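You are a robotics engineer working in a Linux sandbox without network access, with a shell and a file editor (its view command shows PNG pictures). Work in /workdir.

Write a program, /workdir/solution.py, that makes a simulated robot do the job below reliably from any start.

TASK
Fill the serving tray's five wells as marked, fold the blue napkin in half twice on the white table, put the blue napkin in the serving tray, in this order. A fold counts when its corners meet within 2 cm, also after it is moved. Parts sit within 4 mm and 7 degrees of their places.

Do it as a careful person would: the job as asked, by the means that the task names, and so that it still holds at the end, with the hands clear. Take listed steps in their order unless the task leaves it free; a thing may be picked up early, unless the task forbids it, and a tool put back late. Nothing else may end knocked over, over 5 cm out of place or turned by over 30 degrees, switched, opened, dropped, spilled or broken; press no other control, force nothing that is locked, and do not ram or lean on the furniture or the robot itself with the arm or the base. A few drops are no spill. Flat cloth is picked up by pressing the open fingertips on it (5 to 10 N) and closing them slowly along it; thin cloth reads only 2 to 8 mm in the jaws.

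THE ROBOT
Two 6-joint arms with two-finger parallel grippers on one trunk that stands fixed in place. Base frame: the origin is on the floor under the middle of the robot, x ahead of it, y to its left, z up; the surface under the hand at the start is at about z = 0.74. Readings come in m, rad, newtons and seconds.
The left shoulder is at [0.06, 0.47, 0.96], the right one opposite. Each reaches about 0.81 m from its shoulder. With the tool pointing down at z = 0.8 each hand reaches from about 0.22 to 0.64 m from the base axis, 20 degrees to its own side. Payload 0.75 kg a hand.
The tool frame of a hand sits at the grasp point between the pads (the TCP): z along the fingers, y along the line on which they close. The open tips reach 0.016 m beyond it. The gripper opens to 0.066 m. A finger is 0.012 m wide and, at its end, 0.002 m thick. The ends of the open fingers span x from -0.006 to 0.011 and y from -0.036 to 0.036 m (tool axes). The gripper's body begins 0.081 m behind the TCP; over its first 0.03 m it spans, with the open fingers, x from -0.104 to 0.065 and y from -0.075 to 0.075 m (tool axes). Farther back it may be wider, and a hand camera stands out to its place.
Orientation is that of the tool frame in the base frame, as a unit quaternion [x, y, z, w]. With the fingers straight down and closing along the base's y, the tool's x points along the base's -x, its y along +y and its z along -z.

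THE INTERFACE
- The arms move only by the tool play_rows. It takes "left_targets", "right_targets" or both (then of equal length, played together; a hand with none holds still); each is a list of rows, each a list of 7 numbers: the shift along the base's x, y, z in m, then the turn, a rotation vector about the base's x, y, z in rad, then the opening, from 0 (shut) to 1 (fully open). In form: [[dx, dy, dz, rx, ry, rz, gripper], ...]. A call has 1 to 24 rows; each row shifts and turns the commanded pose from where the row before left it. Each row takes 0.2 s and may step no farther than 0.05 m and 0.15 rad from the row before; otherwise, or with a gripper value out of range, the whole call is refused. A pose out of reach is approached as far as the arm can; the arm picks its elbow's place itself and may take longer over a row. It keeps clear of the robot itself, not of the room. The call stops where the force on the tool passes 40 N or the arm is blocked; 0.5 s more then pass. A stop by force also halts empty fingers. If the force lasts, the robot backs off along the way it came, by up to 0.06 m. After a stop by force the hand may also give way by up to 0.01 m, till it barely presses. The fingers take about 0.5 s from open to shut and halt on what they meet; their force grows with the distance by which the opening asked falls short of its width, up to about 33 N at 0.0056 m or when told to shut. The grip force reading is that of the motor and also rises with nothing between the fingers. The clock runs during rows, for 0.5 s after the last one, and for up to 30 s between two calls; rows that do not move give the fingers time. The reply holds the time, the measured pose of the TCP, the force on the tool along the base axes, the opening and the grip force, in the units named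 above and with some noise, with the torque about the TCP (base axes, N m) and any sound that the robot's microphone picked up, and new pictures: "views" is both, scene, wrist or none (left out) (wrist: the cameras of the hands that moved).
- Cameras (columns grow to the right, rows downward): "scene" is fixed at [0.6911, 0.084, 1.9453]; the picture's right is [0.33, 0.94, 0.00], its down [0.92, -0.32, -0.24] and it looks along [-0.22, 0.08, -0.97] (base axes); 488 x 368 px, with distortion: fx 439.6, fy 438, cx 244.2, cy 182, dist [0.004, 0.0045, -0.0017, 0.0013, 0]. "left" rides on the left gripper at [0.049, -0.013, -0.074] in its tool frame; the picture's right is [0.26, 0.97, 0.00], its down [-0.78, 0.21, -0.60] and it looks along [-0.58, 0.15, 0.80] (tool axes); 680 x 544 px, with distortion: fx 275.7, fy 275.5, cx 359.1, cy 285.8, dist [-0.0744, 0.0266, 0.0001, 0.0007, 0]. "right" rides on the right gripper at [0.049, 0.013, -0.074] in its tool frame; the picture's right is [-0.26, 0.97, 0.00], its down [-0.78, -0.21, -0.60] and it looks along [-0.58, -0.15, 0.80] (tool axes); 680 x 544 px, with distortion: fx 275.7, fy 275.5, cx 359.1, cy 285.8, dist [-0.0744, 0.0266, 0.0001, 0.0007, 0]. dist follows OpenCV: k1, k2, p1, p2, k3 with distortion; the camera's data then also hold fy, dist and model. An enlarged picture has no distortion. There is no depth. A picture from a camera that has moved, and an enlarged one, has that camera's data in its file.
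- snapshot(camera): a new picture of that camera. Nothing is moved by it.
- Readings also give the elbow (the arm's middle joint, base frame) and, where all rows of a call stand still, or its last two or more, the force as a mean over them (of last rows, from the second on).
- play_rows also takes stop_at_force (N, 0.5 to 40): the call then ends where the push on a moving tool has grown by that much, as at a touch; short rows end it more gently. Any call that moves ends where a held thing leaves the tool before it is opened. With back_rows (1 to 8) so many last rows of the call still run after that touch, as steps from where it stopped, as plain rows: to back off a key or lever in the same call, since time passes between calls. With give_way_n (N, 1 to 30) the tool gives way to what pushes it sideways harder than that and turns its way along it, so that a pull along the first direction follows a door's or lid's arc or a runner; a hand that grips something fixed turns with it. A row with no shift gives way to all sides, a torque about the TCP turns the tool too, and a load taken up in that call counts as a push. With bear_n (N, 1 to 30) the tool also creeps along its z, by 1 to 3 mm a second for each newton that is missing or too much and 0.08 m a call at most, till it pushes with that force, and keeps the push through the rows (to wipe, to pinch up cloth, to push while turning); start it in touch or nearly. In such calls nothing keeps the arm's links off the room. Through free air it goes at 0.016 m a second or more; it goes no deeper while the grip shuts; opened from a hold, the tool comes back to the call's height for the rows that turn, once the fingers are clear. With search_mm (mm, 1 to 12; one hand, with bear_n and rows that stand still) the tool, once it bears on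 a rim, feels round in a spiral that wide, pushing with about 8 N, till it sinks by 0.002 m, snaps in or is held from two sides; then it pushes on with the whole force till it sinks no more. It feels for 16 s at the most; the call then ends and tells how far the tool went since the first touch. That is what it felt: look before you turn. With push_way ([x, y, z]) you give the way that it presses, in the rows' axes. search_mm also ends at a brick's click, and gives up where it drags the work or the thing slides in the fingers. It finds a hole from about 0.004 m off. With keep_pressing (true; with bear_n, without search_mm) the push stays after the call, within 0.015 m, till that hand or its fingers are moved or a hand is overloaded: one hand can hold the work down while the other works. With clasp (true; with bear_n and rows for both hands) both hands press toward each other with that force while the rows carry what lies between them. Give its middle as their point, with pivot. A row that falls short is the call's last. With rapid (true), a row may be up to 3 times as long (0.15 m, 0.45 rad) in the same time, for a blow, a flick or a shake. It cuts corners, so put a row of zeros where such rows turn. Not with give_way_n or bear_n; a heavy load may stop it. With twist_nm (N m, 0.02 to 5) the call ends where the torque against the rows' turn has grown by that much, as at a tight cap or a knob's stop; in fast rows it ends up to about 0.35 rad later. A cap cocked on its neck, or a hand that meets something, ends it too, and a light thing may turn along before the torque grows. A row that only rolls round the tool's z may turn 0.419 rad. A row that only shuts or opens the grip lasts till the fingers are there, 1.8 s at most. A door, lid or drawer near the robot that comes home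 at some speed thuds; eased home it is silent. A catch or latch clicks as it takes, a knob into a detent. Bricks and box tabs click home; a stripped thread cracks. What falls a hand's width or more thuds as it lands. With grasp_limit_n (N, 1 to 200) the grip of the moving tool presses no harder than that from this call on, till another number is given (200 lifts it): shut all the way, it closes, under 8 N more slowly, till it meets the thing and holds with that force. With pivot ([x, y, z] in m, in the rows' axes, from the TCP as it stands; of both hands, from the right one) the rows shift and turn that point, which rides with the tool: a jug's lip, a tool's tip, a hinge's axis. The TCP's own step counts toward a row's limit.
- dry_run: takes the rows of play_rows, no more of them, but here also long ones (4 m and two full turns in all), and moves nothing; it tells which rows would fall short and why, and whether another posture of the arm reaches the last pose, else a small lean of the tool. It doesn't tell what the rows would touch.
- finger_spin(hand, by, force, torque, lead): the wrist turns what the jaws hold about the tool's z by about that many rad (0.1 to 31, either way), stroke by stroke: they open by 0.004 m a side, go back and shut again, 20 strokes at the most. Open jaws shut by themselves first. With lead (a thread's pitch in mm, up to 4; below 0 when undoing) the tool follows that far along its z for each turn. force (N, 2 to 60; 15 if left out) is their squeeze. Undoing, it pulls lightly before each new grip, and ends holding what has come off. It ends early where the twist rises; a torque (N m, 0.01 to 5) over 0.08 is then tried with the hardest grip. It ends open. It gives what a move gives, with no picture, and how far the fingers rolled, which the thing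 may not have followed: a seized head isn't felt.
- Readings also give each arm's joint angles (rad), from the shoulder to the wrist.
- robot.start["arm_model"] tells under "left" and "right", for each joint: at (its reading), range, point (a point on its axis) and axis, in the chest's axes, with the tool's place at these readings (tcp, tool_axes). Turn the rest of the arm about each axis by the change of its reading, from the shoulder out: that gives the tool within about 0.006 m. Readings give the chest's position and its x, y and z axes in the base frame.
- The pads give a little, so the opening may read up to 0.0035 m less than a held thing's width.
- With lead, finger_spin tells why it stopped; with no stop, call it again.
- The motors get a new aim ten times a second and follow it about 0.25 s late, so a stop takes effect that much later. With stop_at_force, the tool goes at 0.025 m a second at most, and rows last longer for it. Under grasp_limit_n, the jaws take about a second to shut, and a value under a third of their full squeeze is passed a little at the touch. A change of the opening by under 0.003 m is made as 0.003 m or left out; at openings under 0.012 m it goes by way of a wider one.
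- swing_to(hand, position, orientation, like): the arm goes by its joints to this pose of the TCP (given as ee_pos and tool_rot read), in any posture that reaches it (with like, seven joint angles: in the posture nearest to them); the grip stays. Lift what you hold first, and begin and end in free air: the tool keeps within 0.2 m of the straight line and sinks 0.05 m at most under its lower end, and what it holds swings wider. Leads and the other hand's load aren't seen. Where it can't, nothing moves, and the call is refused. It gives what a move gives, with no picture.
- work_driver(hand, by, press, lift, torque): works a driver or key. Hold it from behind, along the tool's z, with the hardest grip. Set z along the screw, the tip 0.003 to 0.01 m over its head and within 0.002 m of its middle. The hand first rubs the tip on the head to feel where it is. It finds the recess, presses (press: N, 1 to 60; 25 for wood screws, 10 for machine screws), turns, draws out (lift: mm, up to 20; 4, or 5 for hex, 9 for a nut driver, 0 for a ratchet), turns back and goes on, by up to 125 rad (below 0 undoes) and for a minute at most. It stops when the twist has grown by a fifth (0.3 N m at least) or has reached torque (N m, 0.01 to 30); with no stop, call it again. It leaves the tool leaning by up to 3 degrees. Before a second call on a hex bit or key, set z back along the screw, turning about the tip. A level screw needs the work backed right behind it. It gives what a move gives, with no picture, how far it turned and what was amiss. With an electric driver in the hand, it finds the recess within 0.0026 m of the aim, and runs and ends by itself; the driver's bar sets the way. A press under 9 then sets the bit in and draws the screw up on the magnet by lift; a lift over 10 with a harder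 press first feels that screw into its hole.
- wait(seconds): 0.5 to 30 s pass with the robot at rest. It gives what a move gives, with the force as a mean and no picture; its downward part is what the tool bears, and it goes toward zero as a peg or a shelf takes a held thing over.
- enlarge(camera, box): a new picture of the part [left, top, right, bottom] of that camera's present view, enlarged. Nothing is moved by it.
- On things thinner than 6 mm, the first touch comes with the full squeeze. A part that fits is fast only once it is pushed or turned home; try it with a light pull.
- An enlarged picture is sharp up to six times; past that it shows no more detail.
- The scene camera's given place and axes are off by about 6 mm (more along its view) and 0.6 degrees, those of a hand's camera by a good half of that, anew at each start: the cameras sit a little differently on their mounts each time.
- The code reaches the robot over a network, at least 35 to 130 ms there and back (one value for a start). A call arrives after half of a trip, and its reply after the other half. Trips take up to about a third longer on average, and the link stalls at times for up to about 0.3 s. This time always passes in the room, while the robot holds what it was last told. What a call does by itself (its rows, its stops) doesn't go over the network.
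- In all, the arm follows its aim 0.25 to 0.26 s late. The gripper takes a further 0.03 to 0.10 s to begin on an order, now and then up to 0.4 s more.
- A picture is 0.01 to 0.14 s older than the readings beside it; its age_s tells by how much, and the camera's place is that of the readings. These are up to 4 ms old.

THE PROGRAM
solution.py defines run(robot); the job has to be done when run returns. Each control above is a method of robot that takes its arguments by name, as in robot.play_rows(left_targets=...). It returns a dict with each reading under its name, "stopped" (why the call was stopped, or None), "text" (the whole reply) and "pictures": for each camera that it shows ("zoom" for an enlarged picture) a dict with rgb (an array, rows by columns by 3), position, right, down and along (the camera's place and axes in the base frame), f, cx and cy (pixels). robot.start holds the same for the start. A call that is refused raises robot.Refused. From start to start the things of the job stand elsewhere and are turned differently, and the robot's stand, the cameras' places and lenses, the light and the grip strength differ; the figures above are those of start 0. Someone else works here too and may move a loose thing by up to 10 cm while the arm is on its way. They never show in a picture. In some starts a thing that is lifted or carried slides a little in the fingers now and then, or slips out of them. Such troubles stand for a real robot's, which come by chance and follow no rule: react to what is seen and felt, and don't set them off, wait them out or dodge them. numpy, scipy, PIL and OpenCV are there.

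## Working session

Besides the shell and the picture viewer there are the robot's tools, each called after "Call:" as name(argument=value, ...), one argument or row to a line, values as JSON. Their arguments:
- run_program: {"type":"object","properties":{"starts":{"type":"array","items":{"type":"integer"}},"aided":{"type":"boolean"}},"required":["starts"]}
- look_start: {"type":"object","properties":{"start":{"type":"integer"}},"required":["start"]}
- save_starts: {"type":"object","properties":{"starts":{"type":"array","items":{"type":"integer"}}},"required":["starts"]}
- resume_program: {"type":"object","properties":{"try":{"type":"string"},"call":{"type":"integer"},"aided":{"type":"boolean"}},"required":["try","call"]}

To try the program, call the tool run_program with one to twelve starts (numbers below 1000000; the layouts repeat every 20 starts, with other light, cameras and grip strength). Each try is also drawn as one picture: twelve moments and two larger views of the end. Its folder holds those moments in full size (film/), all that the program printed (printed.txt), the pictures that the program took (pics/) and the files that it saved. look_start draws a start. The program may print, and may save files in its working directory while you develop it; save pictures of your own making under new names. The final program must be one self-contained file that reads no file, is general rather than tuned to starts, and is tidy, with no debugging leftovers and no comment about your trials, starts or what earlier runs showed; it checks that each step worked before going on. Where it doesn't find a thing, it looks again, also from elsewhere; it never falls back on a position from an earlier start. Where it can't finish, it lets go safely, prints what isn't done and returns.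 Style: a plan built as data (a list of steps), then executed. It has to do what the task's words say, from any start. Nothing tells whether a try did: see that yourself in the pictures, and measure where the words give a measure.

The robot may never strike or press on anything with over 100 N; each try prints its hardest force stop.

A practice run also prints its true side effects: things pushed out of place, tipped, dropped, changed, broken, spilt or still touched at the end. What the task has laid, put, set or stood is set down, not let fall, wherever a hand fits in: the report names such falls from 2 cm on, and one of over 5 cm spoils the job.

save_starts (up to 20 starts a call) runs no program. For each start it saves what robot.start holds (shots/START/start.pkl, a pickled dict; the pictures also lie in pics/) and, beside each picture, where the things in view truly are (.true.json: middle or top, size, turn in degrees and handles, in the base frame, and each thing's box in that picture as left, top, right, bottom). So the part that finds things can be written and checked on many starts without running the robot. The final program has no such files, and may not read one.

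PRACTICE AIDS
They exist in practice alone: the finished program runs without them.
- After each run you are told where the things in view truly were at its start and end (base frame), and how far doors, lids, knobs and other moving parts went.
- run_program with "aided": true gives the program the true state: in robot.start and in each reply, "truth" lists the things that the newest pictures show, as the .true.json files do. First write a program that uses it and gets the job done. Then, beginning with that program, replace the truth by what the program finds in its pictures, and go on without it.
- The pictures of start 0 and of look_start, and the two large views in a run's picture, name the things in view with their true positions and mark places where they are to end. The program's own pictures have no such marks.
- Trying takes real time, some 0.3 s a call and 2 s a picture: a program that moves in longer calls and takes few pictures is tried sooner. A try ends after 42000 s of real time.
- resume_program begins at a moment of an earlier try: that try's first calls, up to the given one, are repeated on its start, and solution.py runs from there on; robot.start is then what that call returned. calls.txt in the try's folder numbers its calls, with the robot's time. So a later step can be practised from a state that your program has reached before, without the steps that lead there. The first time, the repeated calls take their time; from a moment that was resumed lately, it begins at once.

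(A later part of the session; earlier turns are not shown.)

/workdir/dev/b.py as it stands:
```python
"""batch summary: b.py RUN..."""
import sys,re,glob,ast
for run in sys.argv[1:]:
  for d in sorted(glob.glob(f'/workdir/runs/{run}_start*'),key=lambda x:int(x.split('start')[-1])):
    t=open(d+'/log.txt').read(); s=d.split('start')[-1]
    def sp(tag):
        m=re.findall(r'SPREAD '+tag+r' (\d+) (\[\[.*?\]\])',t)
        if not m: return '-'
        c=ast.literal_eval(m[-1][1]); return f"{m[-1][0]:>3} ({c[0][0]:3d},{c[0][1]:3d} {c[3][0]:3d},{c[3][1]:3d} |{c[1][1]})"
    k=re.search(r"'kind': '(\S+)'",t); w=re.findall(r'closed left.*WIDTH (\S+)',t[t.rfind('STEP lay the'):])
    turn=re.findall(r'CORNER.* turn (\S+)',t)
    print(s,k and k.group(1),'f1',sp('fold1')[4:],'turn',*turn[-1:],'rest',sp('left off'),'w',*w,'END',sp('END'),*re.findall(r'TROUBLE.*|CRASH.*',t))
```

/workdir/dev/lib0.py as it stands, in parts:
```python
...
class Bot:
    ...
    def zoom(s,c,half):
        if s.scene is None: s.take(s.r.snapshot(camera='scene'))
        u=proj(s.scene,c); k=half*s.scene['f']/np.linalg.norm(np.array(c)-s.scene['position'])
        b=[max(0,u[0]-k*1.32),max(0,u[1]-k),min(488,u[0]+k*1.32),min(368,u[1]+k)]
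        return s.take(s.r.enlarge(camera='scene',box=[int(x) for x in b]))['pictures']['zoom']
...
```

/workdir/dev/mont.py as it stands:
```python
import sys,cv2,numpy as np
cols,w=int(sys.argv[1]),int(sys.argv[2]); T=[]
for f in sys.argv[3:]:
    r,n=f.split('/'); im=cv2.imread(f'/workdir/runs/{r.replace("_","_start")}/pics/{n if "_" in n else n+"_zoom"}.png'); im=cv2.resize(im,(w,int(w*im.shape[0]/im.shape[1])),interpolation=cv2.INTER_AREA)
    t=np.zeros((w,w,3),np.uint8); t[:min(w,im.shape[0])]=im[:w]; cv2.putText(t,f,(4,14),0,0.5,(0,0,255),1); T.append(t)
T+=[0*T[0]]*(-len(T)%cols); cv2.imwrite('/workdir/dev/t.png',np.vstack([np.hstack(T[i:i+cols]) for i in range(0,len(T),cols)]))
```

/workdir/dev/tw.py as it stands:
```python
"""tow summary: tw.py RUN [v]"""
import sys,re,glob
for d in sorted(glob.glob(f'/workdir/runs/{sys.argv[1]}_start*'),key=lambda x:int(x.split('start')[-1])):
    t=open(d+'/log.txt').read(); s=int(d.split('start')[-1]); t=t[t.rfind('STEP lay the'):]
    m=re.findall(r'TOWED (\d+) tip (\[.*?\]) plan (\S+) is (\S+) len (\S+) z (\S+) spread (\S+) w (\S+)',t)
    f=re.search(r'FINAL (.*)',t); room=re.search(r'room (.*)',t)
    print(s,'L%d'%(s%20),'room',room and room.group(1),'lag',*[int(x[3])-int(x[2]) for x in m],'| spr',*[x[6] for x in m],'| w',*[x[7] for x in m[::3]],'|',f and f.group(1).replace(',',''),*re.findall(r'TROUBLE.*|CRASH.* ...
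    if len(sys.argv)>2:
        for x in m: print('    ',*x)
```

View /workdir/dev/t.png

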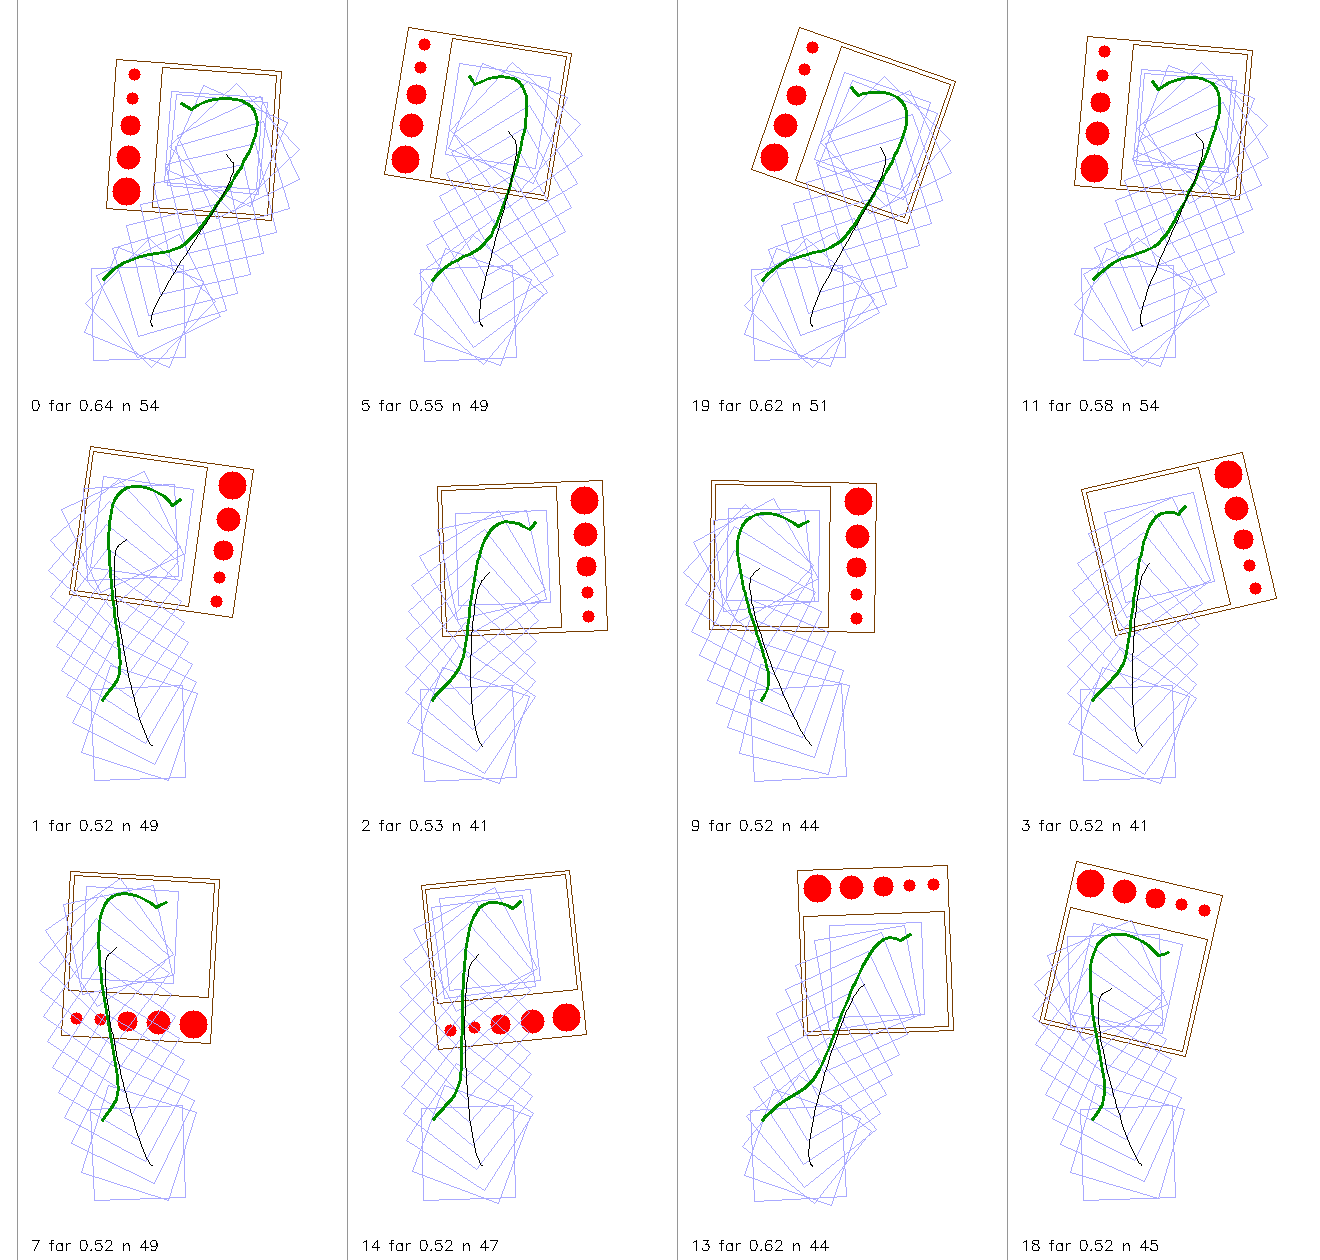

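Call:
run_program(
  starts=[320,337,339,335,321,324,328,323,387,334,330,326],
  aided=true,
)

```text
start 320: the program ran to its end; ended at 448 s after 237 calls; force stops 0; side effects: none; picture: runs/077_start320/film.png
truly, at the start (base frame, m): serving tray middle [0.568, 0.34, 0.756], turned 86.0 degrees; juice glass middle [0.585, 0.424, 0.786], turned 86.0 degrees; green dip pot middle [0.676, 0.372, 0.769], turned 86.0 degrees; yellow butter pot middle [0.668, 0.272, 0.767], turned 86.0 degrees; white salt shaker middle [0.571, 0.245, 0.773], turned 86.0 degrees; black pepper shaker middle [0.578, 0.329, 0.773], turned 86.0 degrees; blue napkin middle [0.445, -0.02, 0.74], its own corners [[0.261, 0.169, 0.741], [0.259, -0.194, 0.741], [0.62, -0.203, 0.741], [0.622, 0.161, 0.741]], 100% lying open; white table top [0.52, 0.13, 0.74], turned -90.0 degrees; serving tray top [0.61, 0.337, 0.746], turned 86.0 degrees
truly, at the end (base frame, m): serving tray middle [0.569, 0.34, 0.756], turned 86.0 degrees; juice glass middle [0.433, 0.239, 0.798], turned 22.0 degrees; green dip pot middle [0.439, 0.308, 0.781], turned 129.0 degrees; yellow butter pot middle [0.444, 0.37, 0.779], turned 83.0 degrees; white salt shaker middle [0.447, 0.422, 0.785], turned 106.0 degrees; black pepper shaker middle [0.45, 0.47, 0.785], turned 136.0 degrees; blue napkin middle [0.632, 0.36, 0.75], its own corners [[0.725, 0.288, 0.769], [0.724, 0.287, 0.767], [0.721, 0.284, 0.761], [0.72, 0.288, 0.761]], 26% lying open; white table top [0.52, 0.13, 0.74], turned -90.0 degrees; serving tray top [0.61, 0.337, 0.746], turned 86.0 degrees; yellow screw cap middle [0.28, -0.493, 0.757], turned 0.0 degrees; blue screw cap middle [0.28, -0.558, 0.757], turned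 0.0 degrees; red screw cap middle [0.28, -0.428, 0.757], turned 0.0 degrees; white dripper middle [0.355, -0.501, 0.76], turned 0.0 degrees; white dripper middle [0.355, -0.549, 0.76], turned 0.0 degrees; white dripper middle [0.355, -0.453, 0.76], turned 0.0 degrees; green screw cap middle [0.28, -0.623, 0.757], turned 0.0 degrees
Trying again: the butter pot or the tray has moved.
Trying again: the pepper shaker or the tray has moved.
Trying again: the juice glass or the tray has moved.
Trying again: the juice glass or the tray has moved.

start 337: the program ran to its end; ended at 432 s after 214 calls; force stops 0; side effects: none; picture: runs/077_start337/film.png
truly, at the start (base frame, m): serving tray middle [0.561, 0.351, 0.756], turned 78.0 degrees; juice glass middle [0.588, 0.432, 0.786], turned 78.0 degrees; green dip pot middle [0.672, 0.369, 0.769], turned 78.0 degrees; yellow butter pot middle [0.652, 0.271, 0.767], turned 78.0 degrees; white salt shaker middle [0.552, 0.256, 0.773], turned 78.0 degrees; black pepper shaker middle [0.569, 0.339, 0.773], turned 78.0 degrees; blue napkin middle [0.495, -0.02, 0.74], its own corners [[0.311, 0.169, 0.741], [0.309, -0.194, 0.741], [0.67, -0.203, 0.741], [0.672, 0.161, 0.741]], 100% lying open; white table top [0.57, 0.13, 0.74], turned -90.0 degrees; serving tray top [0.602, 0.343, 0.746], turned 78.0 degrees
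truly, at the end (base frame, m): serving tray middle [0.562, 0.35, 0.756], turned 78.0 degrees; juice glass middle [0.415, 0.265, 0.798], turned 55.0 degrees; green dip pot middle [0.428, 0.335, 0.781], turned 100.0 degrees; yellow butter pot middle [0.441, 0.397, 0.779], turned 93.0 degrees; white salt shaker middle [0.451, 0.447, 0.785], turned 102.0 degrees; black pepper shaker middle [0.46, 0.493, 0.785], turned 91.0 degrees; blue napkin middle [0.611, 0.352, 0.749], its own corners [[0.686, 0.253, 0.748], [0.686, 0.253, 0.747], [0.682, 0.252, 0.747], [0.675, 0.255, 0.749]], 26% lying open; white table top [0.57, 0.13, 0.74], turned -90.0 degrees; serving tray top [0.603, 0.342, 0.746], turned 78.0 degrees; yellow screw cap middle [0.33, -0.493, 0.757], turned 0.0 degrees; red screw cap middle [0.33, -0.428, 0.757], turned 0.0 degrees; blue screw cap middle [0.33, -0.558, 0.757], turned 0.0 degrees; white dripper middle [0.405, -0.501, 0.76], turned 0.0 degrees; green screw cap middle [0.33, -0.623, 0.757], turned 0.0 degrees; white dripper middle [0.405, -0.453, 0.76], turned 0.0 degrees; white dripper middle [0.405, -0.549, 0.76], turned 0.0 degrees
Trying again: the dip pot or the tray has moved.
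Trying again: the juice glass or the tray has moved.

start 339: the program ran to its end; ended at 306 s after 160 calls; force stops 0; side effects: none; picture: runs/077_start339/film.png
truly, at the start (base frame, m): serving tray middle [0.567, 0.369, 0.756], turned 71.0 degrees; juice glass middle [0.604, 0.446, 0.786], turned 71.0 degrees; green dip pot middle [0.679, 0.372, 0.769], turned 71.0 degrees; yellow butter pot middle [0.646, 0.278, 0.767], turned 71.0 degrees; white salt shaker middle [0.545, 0.276, 0.773], turned 71.0 degrees; black pepper shaker middle [0.573, 0.356, 0.773], turned 71.0 degrees; blue napkin middle [0.527, -0.059, 0.74], its own corners [[0.355, 0.141, 0.741], [0.331, -0.221, 0.741], [0.69, -0.252, 0.741], [0.714, 0.11, 0.741]], 100% lying open; white table top [0.57, 0.13, 0.74], turned -90.0 degrees; serving tray top [0.606, 0.356, 0.746], turned 71.0 degrees; red screw cap middle [0.33, -0.428, 0.757], turned 0.0 degrees
truly, at the end (base frame, m): serving tray middle [0.567, 0.369, 0.756], turned 71.0 degrees; juice glass middle [0.41, 0.305, 0.798], turned 47.0 degrees; green dip pot middle [0.432, 0.372, 0.781], turned 27.0 degrees; yellow butter pot middle [0.454, 0.43, 0.779], turned 100.0 degrees; white salt shaker middle [0.469, 0.481, 0.785], turned 95.0 degrees; black pepper shaker middle [0.486, 0.525, 0.785], turned 96.0 degrees; blue napkin middle [0.616, 0.365, 0.75], its own corners [[0.667, 0.256, 0.749], [0.673, 0.253, 0.747], [0.669, 0.252, 0.747], [0.662, 0.26, 0.749]], 26% lying open; white table top [0.57, 0.13, 0.74], turned -90.0 degrees; serving tray top [0.606, 0.356, 0.746], turned 71.0 degrees; yellow screw cap middle [0.33, -0.493, 0.757], turned 0.0 degrees; blue screw cap middle [0.33,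 -0.558, 0.757], turned 0.0 degrees; red screw cap middle [0.33, -0.428, 0.757], turned 0.0 degrees; green screw cap middle [0.33, -0.623, 0.757], turned 0.0 degrees; white dripper middle [0.405, -0.501, 0.76], turned 0.0 degrees; white dripper middle [0.405, -0.549, 0.76], turned 0.0 degrees; dripper stand middle [0.405, -0.525, 0.748], turned -90.0 degrees

start 335: the program ran to its end; ended at 290 s after 152 calls; force stops 0; side effects: none; picture: runs/077_start335/film.png
truly, at the start (base frame, m): serving tray middle [0.538, 0.354, 0.756], turned 87.0 degrees; juice glass middle [0.553, 0.438, 0.786], turned 87.0 degrees; green dip pot middle [0.645, 0.388, 0.769], turned 87.0 degrees; yellow butter pot middle [0.639, 0.288, 0.767], turned 87.0 degrees; white salt shaker middle [0.543, 0.258, 0.773], turned 87.0 degrees; black pepper shaker middle [0.547, 0.343, 0.773], turned 87.0 degrees; blue napkin middle [0.495, -0.02, 0.74], its own corners [[0.311, 0.169, 0.741], [0.309, -0.194, 0.741], [0.67, -0.203, 0.741], [0.672, 0.161, 0.741]], 100% lying open; white table top [0.57, 0.13, 0.74], turned -90.0 degrees; serving tray top [0.579, 0.351, 0.746], turned 87.0 degrees
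truly, at the end (base frame, m): serving tray middle [0.538, 0.353, 0.756], turned 87.0 degrees; juice glass middle [0.402, 0.249, 0.798], turned 51.0 degrees; green dip pot middle [0.406, 0.317, 0.781], turned 63.0 degrees; yellow butter pot middle [0.411, 0.38, 0.779], turned 102.0 degrees; white salt shaker middle [0.414, 0.434, 0.785], turned 107.0 degrees; black pepper shaker middle [0.417, 0.481, 0.785], turned 111.0 degrees; blue napkin middle [0.59, 0.368, 0.75], its own corners [[0.675, 0.282, 0.749], [0.675, 0.276, 0.747], [0.67, 0.275, 0.748], [0.665, 0.28, 0.749]], 25% lying open; white table top [0.57, 0.13, 0.74], turned -90.0 degrees; serving tray top [0.579, 0.351, 0.746], turned 87.0 degrees; yellow screw cap middle [0.33, -0.493, 0.757], turned 0.0 degrees; blue screw cap middle [0.33, -0.558, 0.757], turned 0.0 degrees; red screw cap middle [0.33, -0.428, 0.757], turned 0.0 degrees; green screw cap middle [0.33, -0.623, 0.757], turned 0.0 degrees; white dripper middle [0.405, -0.501, 0.76], turned 0.0 degrees; white dripper middle [0.405, -0.453, 0.76], turned 0.0 degrees; white dripper middle [0.405, -0.549, 0.76], turned 0.0 degrees

start 321: the program ran to its end; ended at 324 s after 168 calls; force stops 0; side effects: none; picture: runs/077_start321/film.png
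truly, at the start (base frame, m): serving tray middle [0.503, 0.396, 0.756], turned -98.0 degrees; juice glass middle [0.481, 0.313, 0.786], turned -98.0 degrees; green dip pot middle [0.393, 0.371, 0.769], turned -98.0 degrees; yellow butter pot middle [0.407, 0.47, 0.767], turned -98.0 degrees; white salt shaker middle [0.506, 0.492, 0.773], turned -98.0 degrees; black pepper shaker middle [0.494, 0.407, 0.773], turned -98.0 degrees; blue napkin middle [0.485, -0.081, 0.74], its own corners [[0.329, 0.131, 0.741], [0.28, -0.227, 0.741], [0.633, -0.286, 0.741], [0.685, 0.074, 0.741]], 100% lying open; white table top [0.52, 0.13, 0.74], turned -90.0 degrees; serving tray top [0.462, 0.402, 0.746], turned -98.0 degrees
truly, at the end (base frame, m): serving tray middle [0.503, 0.396, 0.756], turned -98.0 degrees; juice glass middle [0.645, 0.491, 0.798], turned -87.0 degrees; green dip pot middle [0.636, 0.421, 0.781], turned -100.0 degrees; yellow butter pot middle [0.627, 0.359, 0.779], turned -110.0 degrees; white salt shaker middle [0.62, 0.306, 0.785], turned -108.0 degrees; black pepper shaker middle [0.613, 0.259, 0.785], turned -121.0 degrees; blue napkin middle [0.48, 0.403, 0.749], its own corners [[0.386, 0.318, 0.747], [0.388, 0.325, 0.747], [0.388, 0.326, 0.748], [0.387, 0.331, 0.749]], 26% lying open; white table top [0.52, 0.13, 0.74], turned -90.0 degrees; serving tray top [0.462, 0.402, 0.746], turned -98.0 degrees; yellow screw cap middle [0.28, -0.493, 0.757], turned 0.0 degrees; blue screw cap middle [0.28, -0.558, 0.757], turned 0.0 degrees; red screw cap middle [0.28, -0.428, 0.757], turned 0.0 degrees; white dripper middle [0.355, -0.501, 0.76], turned 0.0 degrees; white dripper middle [0.355, -0.549, 0.76], turned 0.0 degrees; white dripper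 middle [0.355, -0.453, 0.76], turned 0.0 degrees; green screw cap middle [0.28, -0.623, 0.757], turned 0.0 degrees

start 324: the program ran to its end; ended at 334 s after 186 calls; force stops 0; side effects: none; picture: runs/077_start324/film.png
truly, at the start (base frame, m): serving tray middle [0.465, 0.354, 0.756], turned -94.0 degrees; juice glass middle [0.45, 0.27, 0.786], turned -94.0 degrees; green dip pot middle [0.358, 0.321, 0.769], turned -94.0 degrees; yellow butter pot middle [0.364, 0.421, 0.767], turned -94.0 degrees; white salt shaker middle [0.461, 0.45, 0.773], turned -94.0 degrees; black pepper shaker middle [0.456, 0.365, 0.773], turned -94.0 degrees; blue napkin middle [0.477, -0.009, 0.74], its own corners [[0.269, 0.152, 0.741], [0.318, -0.206, 0.741], [0.675, -0.165, 0.741], [0.626, 0.194, 0.741]], 100% lying open; white table top [0.57, 0.13, 0.74], turned -90.0 degrees; serving tray top [0.424, 0.357, 0.746], turned -94.0 degrees
truly, at the end (base frame, m): serving tray middle [0.464, 0.355, 0.756], turned -94.0 degrees; juice glass middle [0.598, 0.458, 0.798], turned -69.0 degrees; green dip pot middle [0.594, 0.39, 0.781], turned -93.0 degrees; yellow butter pot middle [0.591, 0.326, 0.779], turned -92.0 degrees; white salt shaker middle [0.586, 0.275, 0.785], turned -105.0 degrees; black pepper shaker middle [0.585, 0.225, 0.785], turned -116.0 degrees; blue napkin middle [0.437, 0.362, 0.749], its own corners [[0.358, 0.268, 0.748], [0.354, 0.271, 0.747], [0.354, 0.273, 0.748], [0.356, 0.278, 0.749]], 26% lying open; white table top [0.57, 0.13, 0.74], turned -90.0 degrees; serving tray top [0.423, 0.358, 0.746], turned -94.0 degrees; yellow screw cap middle [0.33, -0.493, 0.757], turned 0.0 degrees; blue screw cap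 middle [0.33, -0.558, 0.757], turned 0.0 degrees; red screw cap middle [0.33, -0.428, 0.757], turned 0.0 degrees; green screw cap middle [0.33, -0.623, 0.757], turned 0.0 degrees; white dripper middle [0.405, -0.501, 0.76], turned 0.0 degrees; white dripper middle [0.405, -0.549, 0.76], turned 0.0 degrees; dripper stand middle [0.405, -0.525, 0.748], turned -90.0 degrees

start 328: the program ran to its end; ended at 342 s after 183 calls; force stops 0; side effects: none; picture: runs/077_start328/film.png
truly, at the start (base frame, m): serving tray middle [0.453, 0.354, 0.756], turned -94.0 degrees; juice glass middle [0.437, 0.27, 0.786], turned -94.0 degrees; green dip pot middle [0.346, 0.321, 0.769], turned -94.0 degrees; yellow butter pot middle [0.352, 0.421, 0.767], turned -94.0 degrees; white salt shaker middle [0.449, 0.45, 0.773], turned -94.0 degrees; black pepper shaker middle [0.444, 0.365, 0.773], turned -94.0 degrees; blue napkin middle [0.424, -0.084, 0.74], its own corners [[0.265, 0.126, 0.741], [0.219, -0.234, 0.741], [0.575, -0.287, 0.741], [0.621, 0.074, 0.741]], 100% lying open; white table top [0.52, 0.08, 0.74], turned -90.0 degrees; serving tray top [0.412, 0.357, 0.746], turned -94.0 degrees
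truly, at the end (base frame, m): serving tray middle [0.453, 0.354, 0.756], turned -94.0 degrees; juice glass middle [0.589, 0.457, 0.798], turned -70.0 degrees; green dip pot middle [0.584, 0.389, 0.781], turned -93.0 degrees; yellow butter pot middle [0.58, 0.325, 0.779], turned -94.0 degrees; white salt shaker middle [0.576, 0.273, 0.785], turned -105.0 degrees; black pepper shaker middle [0.574, 0.224, 0.785], turned -91.0 degrees; blue napkin middle [0.427, 0.363, 0.753], its own corners [[0.374, 0.246, 0.747], [0.387, 0.257, 0.747], [0.386, 0.259, 0.748], [0.37, 0.256, 0.747]], 22% lying open; white table top [0.52, 0.08, 0.74], turned -90.0 degrees; serving tray top [0.412, 0.357, 0.746], turned -94.0 degrees; red screw cap middle [0.28, -0.478, 0.757], turned 0.0 degrees; yellow screw cap middle [0.28, -0.543, 0.757], turned 0.0 degrees; blue screw cap middle [0.28, -0.608, 0.757], turned 0.0 degrees; white dripper middle [0.355, -0.503, 0.76], turned 0.0 degrees; white dripper middle [0.355, -0.551, 0.76], turned 0.0 degrees; white dripper middle [0.355, -0.599, 0.76], turned 0.0 degrees; dripper stand middle [0.355, -0.575, 0.748], turned -90.0 degrees
Trying again: the juice glass or the tray has moved.

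start 323: the program ran to its end; ended at 334 s after 187 calls; force stops 0; side effects: none; picture: runs/077_start323/film.png
truly, at the start (base frame, m): serving tray middle [0.558, 0.372, 0.756], turned -77.0 degrees; juice glass middle [0.567, 0.287, 0.786], turned -77.0 degrees; green dip pot middle [0.464, 0.31, 0.769], turned -77.0 degrees; yellow butter pot middle [0.442, 0.408, 0.767], turned -77.0 degrees; white salt shaker middle [0.527, 0.463, 0.773], turned -77.0 degrees; black pepper shaker middle [0.546, 0.38, 0.773], turned -77.0 degrees; blue napkin middle [0.495, -0.02, 0.74], its own corners [[0.311, 0.169, 0.741], [0.309, -0.194, 0.741], [0.67, -0.203, 0.741], [0.672, 0.161, 0.741]], 100% lying open; white table top [0.57, 0.13, 0.74], turned -90.0 degrees; serving tray top [0.517, 0.363, 0.746], turned -77.0 degrees
truly, at the end (base frame, m): serving tray middle [0.558, 0.372, 0.756], turned -77.0 degrees; juice glass middle [0.659, 0.51, 0.798], turned -54.0 degrees; green dip pot middle [0.672, 0.442, 0.781], turned -69.0 degrees; yellow butter pot middle [0.686, 0.381, 0.779], turned 43.0 degrees; white salt shaker middle [0.698, 0.33, 0.785], turned -121.0 degrees; black pepper shaker middle [0.707, 0.282, 0.785], turned -116.0 degrees; blue napkin middle [0.533, 0.36, 0.749], its own corners [[0.481, 0.247, 0.747], [0.474, 0.249, 0.747], [0.476, 0.254, 0.748], [0.476, 0.259, 0.749]], 26% lying open; white table top [0.57, 0.13, 0.74], turned -90.0 degrees; serving tray top [0.517, 0.363, 0.746], turned -77.0 degrees; yellow screw cap middle [0.33, -0.493, 0.757], turned 0.0 degrees; red screw cap middle [0.33, -0.428, 0.757], turned 0.0 degrees; blue screw cap middle [0.33, -0.558, 0.757], turned 0.0 degrees; green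 screw cap middle [0.33, -0.623, 0.757], turned 0.0 degrees; white dripper middle [0.405, -0.501, 0.76], turned 0.0 degrees; white dripper middle [0.405, -0.549, 0.76], turned 0.0 degrees; dripper stand middle [0.405, -0.525, 0.748], turned -90.0 degrees
Trying again: the pepper shaker is caught on the rim.

start 387: the program ran to its end; ended at 320 s after 178 calls; force stops 0; side effects: none; picture: runs/077_start387/film.png
truly, at the start (base frame, m): serving tray middle [0.461, 0.385, 0.756], turned 177.0 degrees; juice glass middle [0.377, 0.399, 0.786], turned 177.0 degrees; green dip pot middle [0.427, 0.492, 0.769], turned 177.0 degrees; yellow butter pot middle [0.526, 0.487, 0.767], turned 177.0 degrees; white salt shaker middle [0.557, 0.39, 0.773], turned 177.0 degrees; black pepper shaker middle [0.472, 0.394, 0.773], turned 177.0 degrees; blue napkin middle [0.481, -0.078, 0.74], its own corners [[0.306, 0.119, 0.741], [0.288, -0.244, 0.741], [0.647, -0.268, 0.741], [0.665, 0.094, 0.741]], 100% lying open; white table top [0.57, 0.13, 0.74], turned -90.0 degrees; serving tray top [0.463, 0.426, 0.746], turned 177.0 degrees
truly, at the end (base frame, m): serving tray middle [0.461, 0.385, 0.756], turned 177.0 degrees; juice glass middle [0.566, 0.253, 0.798], turned 174.0 degrees; green dip pot middle [0.497, 0.255, 0.781], turned 139.0 degrees; yellow butter pot middle [0.434, 0.258, 0.779], turned 152.0 degrees; white salt shaker middle [0.382, 0.261, 0.785], turned 151.0 degrees; black pepper shaker middle [0.334, 0.262, 0.785], turned 154.0 degrees; blue napkin middle [0.462, 0.427, 0.751], its own corners [[0.401, 0.323, 0.749], [0.389, 0.325, 0.748], [0.387, 0.33, 0.748], [0.399, 0.333, 0.749]], 25% lying open; white table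 top [0.57, 0.13, 0.74], turned -90.0 degrees; serving tray top [0.463, 0.426, 0.746], turned 177.0 degrees; yellow screw cap middle [0.33, -0.493, 0.757], turned 0.0 degrees; blue screw cap middle [0.33, -0.558, 0.757], turned 0.0 degrees; red screw cap middle [0.33, -0.428, 0.757], turned 0.0 degrees; green screw cap middle [0.33, -0.623, 0.757], turned 0.0 degrees; white dripper middle [0.405, -0.501, 0.76], turned 0.0 degrees; white dripper middle [0.405, -0.453, 0.76], turned 0.0 degrees; white dripper middle [0.405, -0.549, 0.76], turned 0.0 degrees

start 334: the program ran to its end; ended at 354 s after 197 calls; force stops 0; side effects: none; picture: runs/077_start334/film.png
truly, at the start (base frame, m): serving tray middle [0.528, 0.38, 0.756], turned -174.0 degrees; juice glass middle [0.442, 0.38, 0.786], turned -174.0 degrees; green dip pot middle [0.476, 0.48, 0.769], turned -174.0 degrees; yellow butter pot middle [0.576, 0.491, 0.767], turned -174.0 degrees; white salt shaker middle [0.621, 0.4, 0.773], turned -174.0 degrees; black pepper shaker middle [0.537, 0.391, 0.773], turned -174.0 degrees; blue napkin middle [0.434, -0.046, 0.74], its own corners [[0.232, 0.123, 0.741], [0.268, -0.239, 0.741], [0.627, -0.209, 0.741], [0.59, 0.152, 0.741]], 100% lying open; white table top [0.52, 0.13, 0.74], turned -90.0 degrees; serving tray top [0.523, 0.421, 0.746], turned -174.0 degrees
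truly, at the end (base frame, m): serving tray middle [0.528, 0.38, 0.756], turned -174.0 degrees; juice glass middle [0.652, 0.265, 0.798], turned -167.0 degrees; green dip pot middle [0.585, 0.257, 0.781], turned 139.0 degrees; yellow butter pot middle [0.521, 0.25, 0.779], turned 169.0 degrees; white salt shaker middle [0.468, 0.246, 0.785], turned 161.0 degrees; black pepper shaker middle [0.421, 0.24, 0.785], turned 161.0 degrees; blue napkin middle [0.511, 0.409, 0.752], its own corners [[0.473, 0.305, 0.753], [0.459, 0.297, 0.757], [0.456, 0.299, 0.756], [0.463, 0.311, 0.751]], 25% lying open; white table top [0.52, 0.13, 0.74], turned -90.0 degrees; serving tray top [0.523, 0.421, 0.746], turned -174.0 degrees; yellow screw cap middle [0.28, -0.493, 0.757], turned 0.0 degrees; red screw cap middle [0.28, -0.428, 0.757], turned 0.0 degrees; blue screw cap middle [0.28, -0.558, 0.757], turned 0.0 degrees; white dripper middle [0.355, -0.501, 0.76], turned 0.0 degrees; white dripper middle [0.355, -0.549, 0.76], turned 0.0 degrees; dripper stand middle [0.355, -0.525, 0.748], turned -90.0 degrees; green screw cap middle [0.28, -0.623, 0.757], turned 0.0 degrees
Trying again: the juice glass is caught on the rim.

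start 330: the program ran to its end; ended at 374 s after 204 calls; force stops 0; side effects: none; picture: runs/077_start330/film.png
truly, at the start (base frame, m): serving tray middle [0.608, 0.373, 0.756], turned -12.0 degrees; juice glass middle [0.69, 0.347, 0.786], turned -12.0 degrees; green dip pot middle [0.627, 0.263, 0.769], turned -12.0 degrees; yellow butter pot middle [0.529, 0.283, 0.767], turned -12.0 degrees; white salt shaker middle [0.513, 0.383, 0.773], turned -12.0 degrees; black pepper shaker middle [0.597, 0.366, 0.773], turned -12.0 degrees; blue napkin middle [0.506, -0.069, 0.74], its own corners [[0.336, 0.132, 0.741], [0.309, -0.229, 0.741], [0.667, -0.263, 0.741], [0.695, 0.099, 0.741]], 100% lying open; white table top [0.57, 0.13, 0.74], turned -90.0 degrees; serving tray top [0.6, 0.333, 0.746], turned -12.0 degrees
truly, at the end (base frame, m): serving tray middle [0.608, 0.373, 0.756], turned -11.0 degrees; juice glass middle [0.525, 0.521, 0.798], turned 0.0 degrees; green dip pot middle [0.59, 0.507, 0.781], turned -11.0 degrees; yellow butter pot middle [0.653, 0.494, 0.779], turned 82.0 degrees; white salt shaker middle [0.704, 0.483, 0.785], turned 30.0 degrees; black pepper shaker middle [0.752, 0.473, 0.785], turned 37.0 degrees; blue napkin middle [0.611, 0.339, 0.752], its own corners [[0.542, 0.247, 0.749], [0.539, 0.243, 0.747], [0.536, 0.245, 0.747], [0.541, 0.253, 0.748]], 24% lying open; white table top [0.57, 0.13, 0.74], turned -90.0 degrees; serving tray top [0.6, 0.333, 0.746], turned -11.0 degrees; yellow screw cap middle [0.33, -0.493, 0.757], turned 0.0 degrees; blue screw cap middle [0.33, -0.558, 0.757], turned 0.0 degrees; red screw cap middle [0.33, -0.428, 0.757], turned 0.0 degrees; green screw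 cap middle [0.33, -0.623, 0.757], turned 0.0 degrees; white dripper middle [0.405, -0.501, 0.76], turned 0.0 degrees; white dripper middle [0.405, -0.549, 0.76], turned 0.0 degrees; dripper stand middle [0.405, -0.525, 0.748], turned -90.0 degrees
Trying again: the dip pot or the tray has moved.
Trying again: the pepper shaker is caught on the rim.

start 326: the program ran to its end; ended at 366 s after 197 calls; force stops 0; side effects: none; picture: runs/077_start326/film.png
truly, at the start (base frame, m): serving tray middle [0.495, 0.377, 0.756], turned -93.0 degrees; juice glass middle [0.481, 0.293, 0.786], turned -93.0 degrees; green dip pot middle [0.388, 0.342, 0.769], turned -93.0 degrees; yellow butter pot middle [0.392, 0.442, 0.767], turned -93.0 degrees; white salt shaker middle [0.489, 0.472, 0.773], turned -93.0 degrees; black pepper shaker middle [0.485, 0.387, 0.773], turned -93.0 degrees; blue napkin middle [0.468, 0.057, 0.741], its own corners [[0.271, 0.231, 0.741], [0.298, -0.131, 0.741], [0.656, -0.11, 0.741], [0.628, 0.22, 0.777]], 100% lying open; white table top [0.52, 0.18, 0.74], turned -90.0 degrees; serving tray top [0.453, 0.379, 0.746], turned -93.0 degrees; red screw cap middle [0.28, -0.378, 0.757], turned 0.0 degrees; white dripper middle [0.355, -0.403, 0.76], turned 0.0 degrees
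truly, at the end (base frame, m): serving tray middle [0.495, 0.377, 0.756], turned -93.0 degrees; juice glass middle [0.628, 0.482, 0.798], turned -61.0 degrees; green dip pot middle [0.625, 0.414, 0.781], turned -98.0 degrees; yellow butter pot middle [0.62, 0.351, 0.779], turned -95.0 degrees; white salt shaker middle [0.619, 0.299, 0.785], turned -103.0 degrees; black pepper shaker middle [0.617, 0.251, 0.785], turned -116.0 degrees; blue napkin middle [0.468, 0.382, 0.749], its own corners [[0.386, 0.288, 0.748], [0.389, 0.286, 0.747], [0.389, 0.292, 0.748], [0.386, 0.298, 0.749]], 26% lying open; white table top [0.52, 0.18, 0.74], turned -90.0 degrees; serving tray top [0.453, 0.379, 0.746], turned -93.0 degrees; blue screw cap middle [0.28, -0.508, 0.757], turned 0.0 degrees; green screw cap middle [0.28, -0.573, 0.757], turned 0.0 degrees; yellow screw cap middle [0.28, -0.443, 0.757], turned 0.0 degrees; white dripper middle [0.355, -0.499, 0.76], turned 0.0 degrees; white dripper middle [0.355, -0.547, 0.76], turned 0.0 degrees; white dripper middle [0.355, -0.451, 0.76], turned 0.0 degrees; red screw cap middle [0.28, -0.378, 0.757], turned 0.0 degrees
Trying again: the juice glass or the tray has moved.
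```

```bash
cd /workdir; python3 dev/b.py 077; python3 dev/tw.py 077
```

```text
320 None f1 (  2,366 -12,361 |2) turn rest  12 ( 11,  1   1,  1 |2) w 3.4 END  10 (  3,  3  -3,  3 |2)
321 None f1 (  6,367  -6,364 |2) turn rest  13 ( 10, -3   1, -6 |2) w 3.9 END  13 ( -2, -8  -1,  6 |-1)
323 None f1 (  3,366 -12,364 |1) turn rest  10 (  8,  1  -2, -1 |1) w 3.2 END  13 (  6, -5   1,  8 |-3)
324 None f1 (  5,368  -7,364 |2) turn rest  10 ( 10,  0   2,  0 |2) w 4.3 END  10 (  4, -4   2,  6 |-1)
326 None f1 (  1,367 -14,363 |2) turn rest  10 (  8, -2  -2, -5 |2) w 3.5 END  13 ( -3, -1  -3,  9 |-3)
328 None f1 (  5,366  -8,363 |1) turn rest  20 ( 10,-16   1,-16 |1) w 4.4 END  18 (-13,-12 -17, -2 |-1)
330 None f1 (  3,367  -9,363 |2) turn rest  10 (  8,  3  -1,  4 |1) w 5.6 END  10 (  5,  3   4,  9 |-1)
334 None f1 (  8,368 -13,365 |1) turn rest  13 ( 11,  3  -2,  2 |2) w 4.0 END  19 ( 16,  7   6, 13 |-1)
335 None f1 (  5,367 -17,363 |2) turn rest  12 (  9,  3  -3,  2 |1) w 3.9 END  11 (  3,  7  -8,  5 |0)
337 None f1 (  2,370 -16,364 |2) turn rest  12 (  7,  2  -5, -1 |2) w 4.9 END  12 (  2,  1  -9,  3 |1)
339 None f1 (  1,370  -7,363 |3) turn rest   8 (  4, -4  -2, -2 |2) w 4.4 END  13 ( -4,  4  -9,  8 |0)
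387 None f1 (  4,369  -8,364 |2) turn rest   9 (  8,  0  -2, -1 |1) w 4.9 END  16 ( 13, -5  11,  5 |-3)
320 L0 room 42 70 lag 2 1 7 26 20 20 14 | spr 8 8 8 9 18 11 10 | w 3.4 2.8 3.1 | seated 5 margins [63 -4] [11 31] sides [184 183] off [31 4] turn 12
321 L1 room 42 70 lag 1 1 4 0 6 5 3 | spr 10 10 10 10 11 10 12 | w 3.9 2.3 2.3 | seated 5 margins [45 39] [46 1] sides [178 185] off [10 15] turn 5
323 L3 room 40 70 lag 0 0 4 5 7 7 5 | spr 10 9 10 9 14 12 12 | w 3.2 3.0 3.0 | seated 5 margins [44 31] [35 4] sides [180 186] off [12 4] turn 7
324 L4 room 41 70 lag 1 5 1 4 5 6 4 | spr 7 8 8 8 9 8 10 | w 4.3 2.5 2.5 | seated 5 margins [41 29] [48 2] sides [183 182] off [6 13] turn 7
326 L6 room 46 70 lag 3 1 5 2 7 7 4 | spr 9 9 10 8 11 12 14 | w 3.5 2.4 2.4 | seated 5 margins [41 30] [46 1] sides [179 186] off [7 13] turn 9
328 L8 room 41 70 lag 2 5 8 4 10 13 15 | spr 18 17 17 18 19 17 17 | w 4.4 4.2 4.2 | seated 5 margins [49 30] [33 2] sides [173 181] off [14 14] turn 17
330 L10 room 44 118 lag 3 3 4 5 6 10 11 | spr 9 10 10 10 10 12 13 | w 5.6 4.8 4.8 | seated 5 margins [42 14] [22 21] sides [187 174] off [-1 12] turn 20
334 L14 room 46 159 lag 0 -1 22 16 12 13 11 | spr 11 11 12 16 14 16 19 | w 4.0 3.7 3.7 | seated 5 margins [77 23] [23 1] sides [181 187] off [15 0] turn 13
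335 L15 room 43 70 lag 2 3 5 14 7 6 5 | spr 10 10 10 10 20 13 11 | w 3.9 3.4 3.7 | seated 5 margins [67 14] [32 29] sides [181 182] off [16 5] turn 3
337 L17 room 42 70 lag 0 -3 -2 13 5 6 5 | spr 11 10 10 12 16 15 12 | w 4.9 2.7 2.7 | seated 5 margins [60 16] [35 26] sides [184 182] off [10 6] turn 4
339 L19 room 45 70 lag 1 0 2 10 5 6 3 | spr 10 11 10 10 20 13 13 | w 4.4 3.7 3.7 | seated 5 margins [58 17] [37 27] sides [184 185] off [10 3] turn 2
387 L7 room 43 170 lag 1 15 21 14 26 15 12 | spr 10 9 10 15 14 17 17 | w 4.9 2.3 2.3 | seated 5 margins [51 12] [31 9] sides [179 186] off [14 15] turn 14
```

```bash
cd /workdir; cat > dev/endv.sh <<'E'
#!/bin/bash
cd /workdir; r=$1; shift; python3 - $r "$@" <<'P'
import sys,glob,cv2,numpy as np
T=[]
for s in sys.argv[2:]:
    f=sorted(glob.glob(f'runs/{sys.argv[1]}_start{s}/pics/*zoom.png'))[-1]; im=cv2.imread(f); h,w=im.shape[:2]; k=int(min(h,w)*0.42)
    im=cv2.resize(im[h//2-k:h//2+k,w//2-k:w//2+k],(300,300),interpolation=cv2.INTER_AREA); cv2.putText(im,s,(4,16),0,0.6,(0,0,255),2); T.append(im)
T+=[0*T[0]]*(-len(T)%4); cv2.imwrite('dev/t.png',np.vstack([np.hstack(T[i:i+4]) for i in range(0,len(T),4)]))
P
E
chmod +x dev/endv.sh; dev/endv.sh 077 328 330 334 387 320 321 326 335
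```

```text
(no output)
```

View /workdir/dev/t.png

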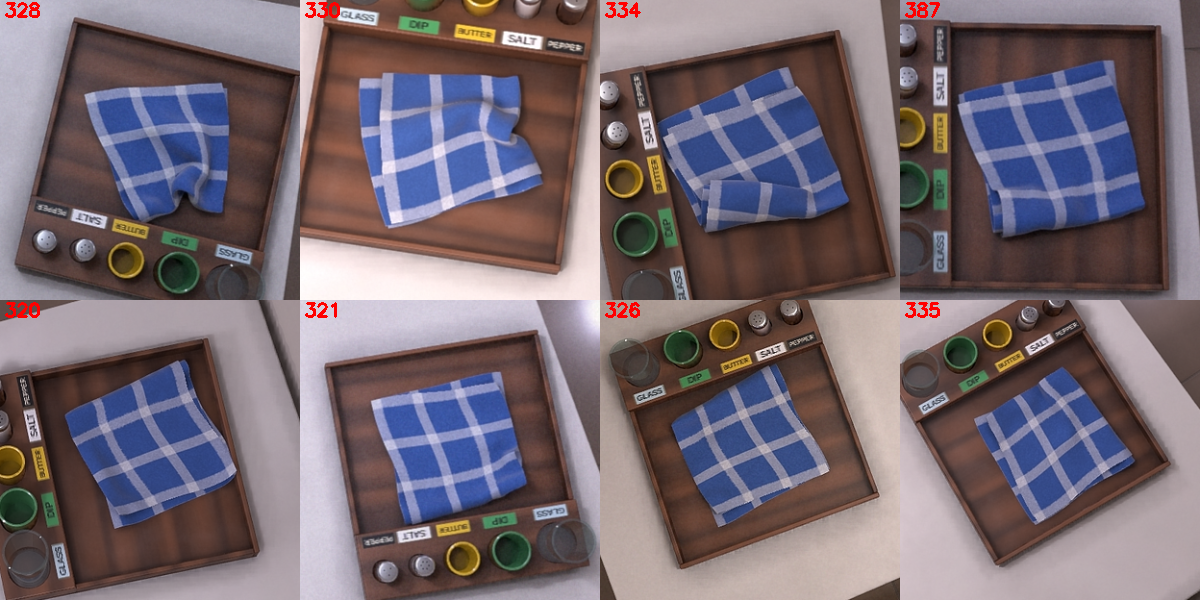

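```bash
cd /workdir; python3 dev/tw.py 077 v | grep -A7 -E "^(320|335)" | cut -c1-110; python3 dev/mont.py 4 330 $(for n in $(ls runs/077_start320/pics | grep left.png | tail -8 | cut -c1-8); do echo 077_320/$n; done)
```

```text
320 L0 room 42 70 lag 2 1 7 26 20 20 14 | spr 8 8 8 9 18 11 10 | w 3.4 2.8 3.1 | seated 5 margins [63 -4] [11 
     0 [399, 43, 4] 146 148 205 2 8 3.4
     9 [500, 108, 74] 96 97 167 2 8 2.8
     18 [596, 152, 75] 62 69 167 2 8 2.8
     27 [654, 241, 72] 59 85 185 2 9 2.8
     36 [703, 334, 70] 62 82 184 12 18 2.8
     45 [661, 413, 70] 91 111 190 28 11 2.8
     54 [563, 408, 22] 131 145 202 24 10 3.1
--
335 L15 room 43 70 lag 2 3 5 14 7 6 5 | spr 10 10 10 10 20 13 11 | w 3.9 3.4 3.7 | seated 5 margins [67 14] [3
     0 [400, 48, 4] 140 142 206 2 10 3.9
     8 [486, 104, 73] 97 100 178 2 10 3.5
     17 [573, 157, 76] 67 72 179 2 10 3.4
     26 [627, 249, 69] 64 78 192 2 10 3.4
     35 [665, 348, 72] 67 74 189 20 20 3.4
     44 [618, 422, 71] 96 102 192 9 13 3.4
     52 [527, 412, 22] 132 137 202 8 11 3.7
```

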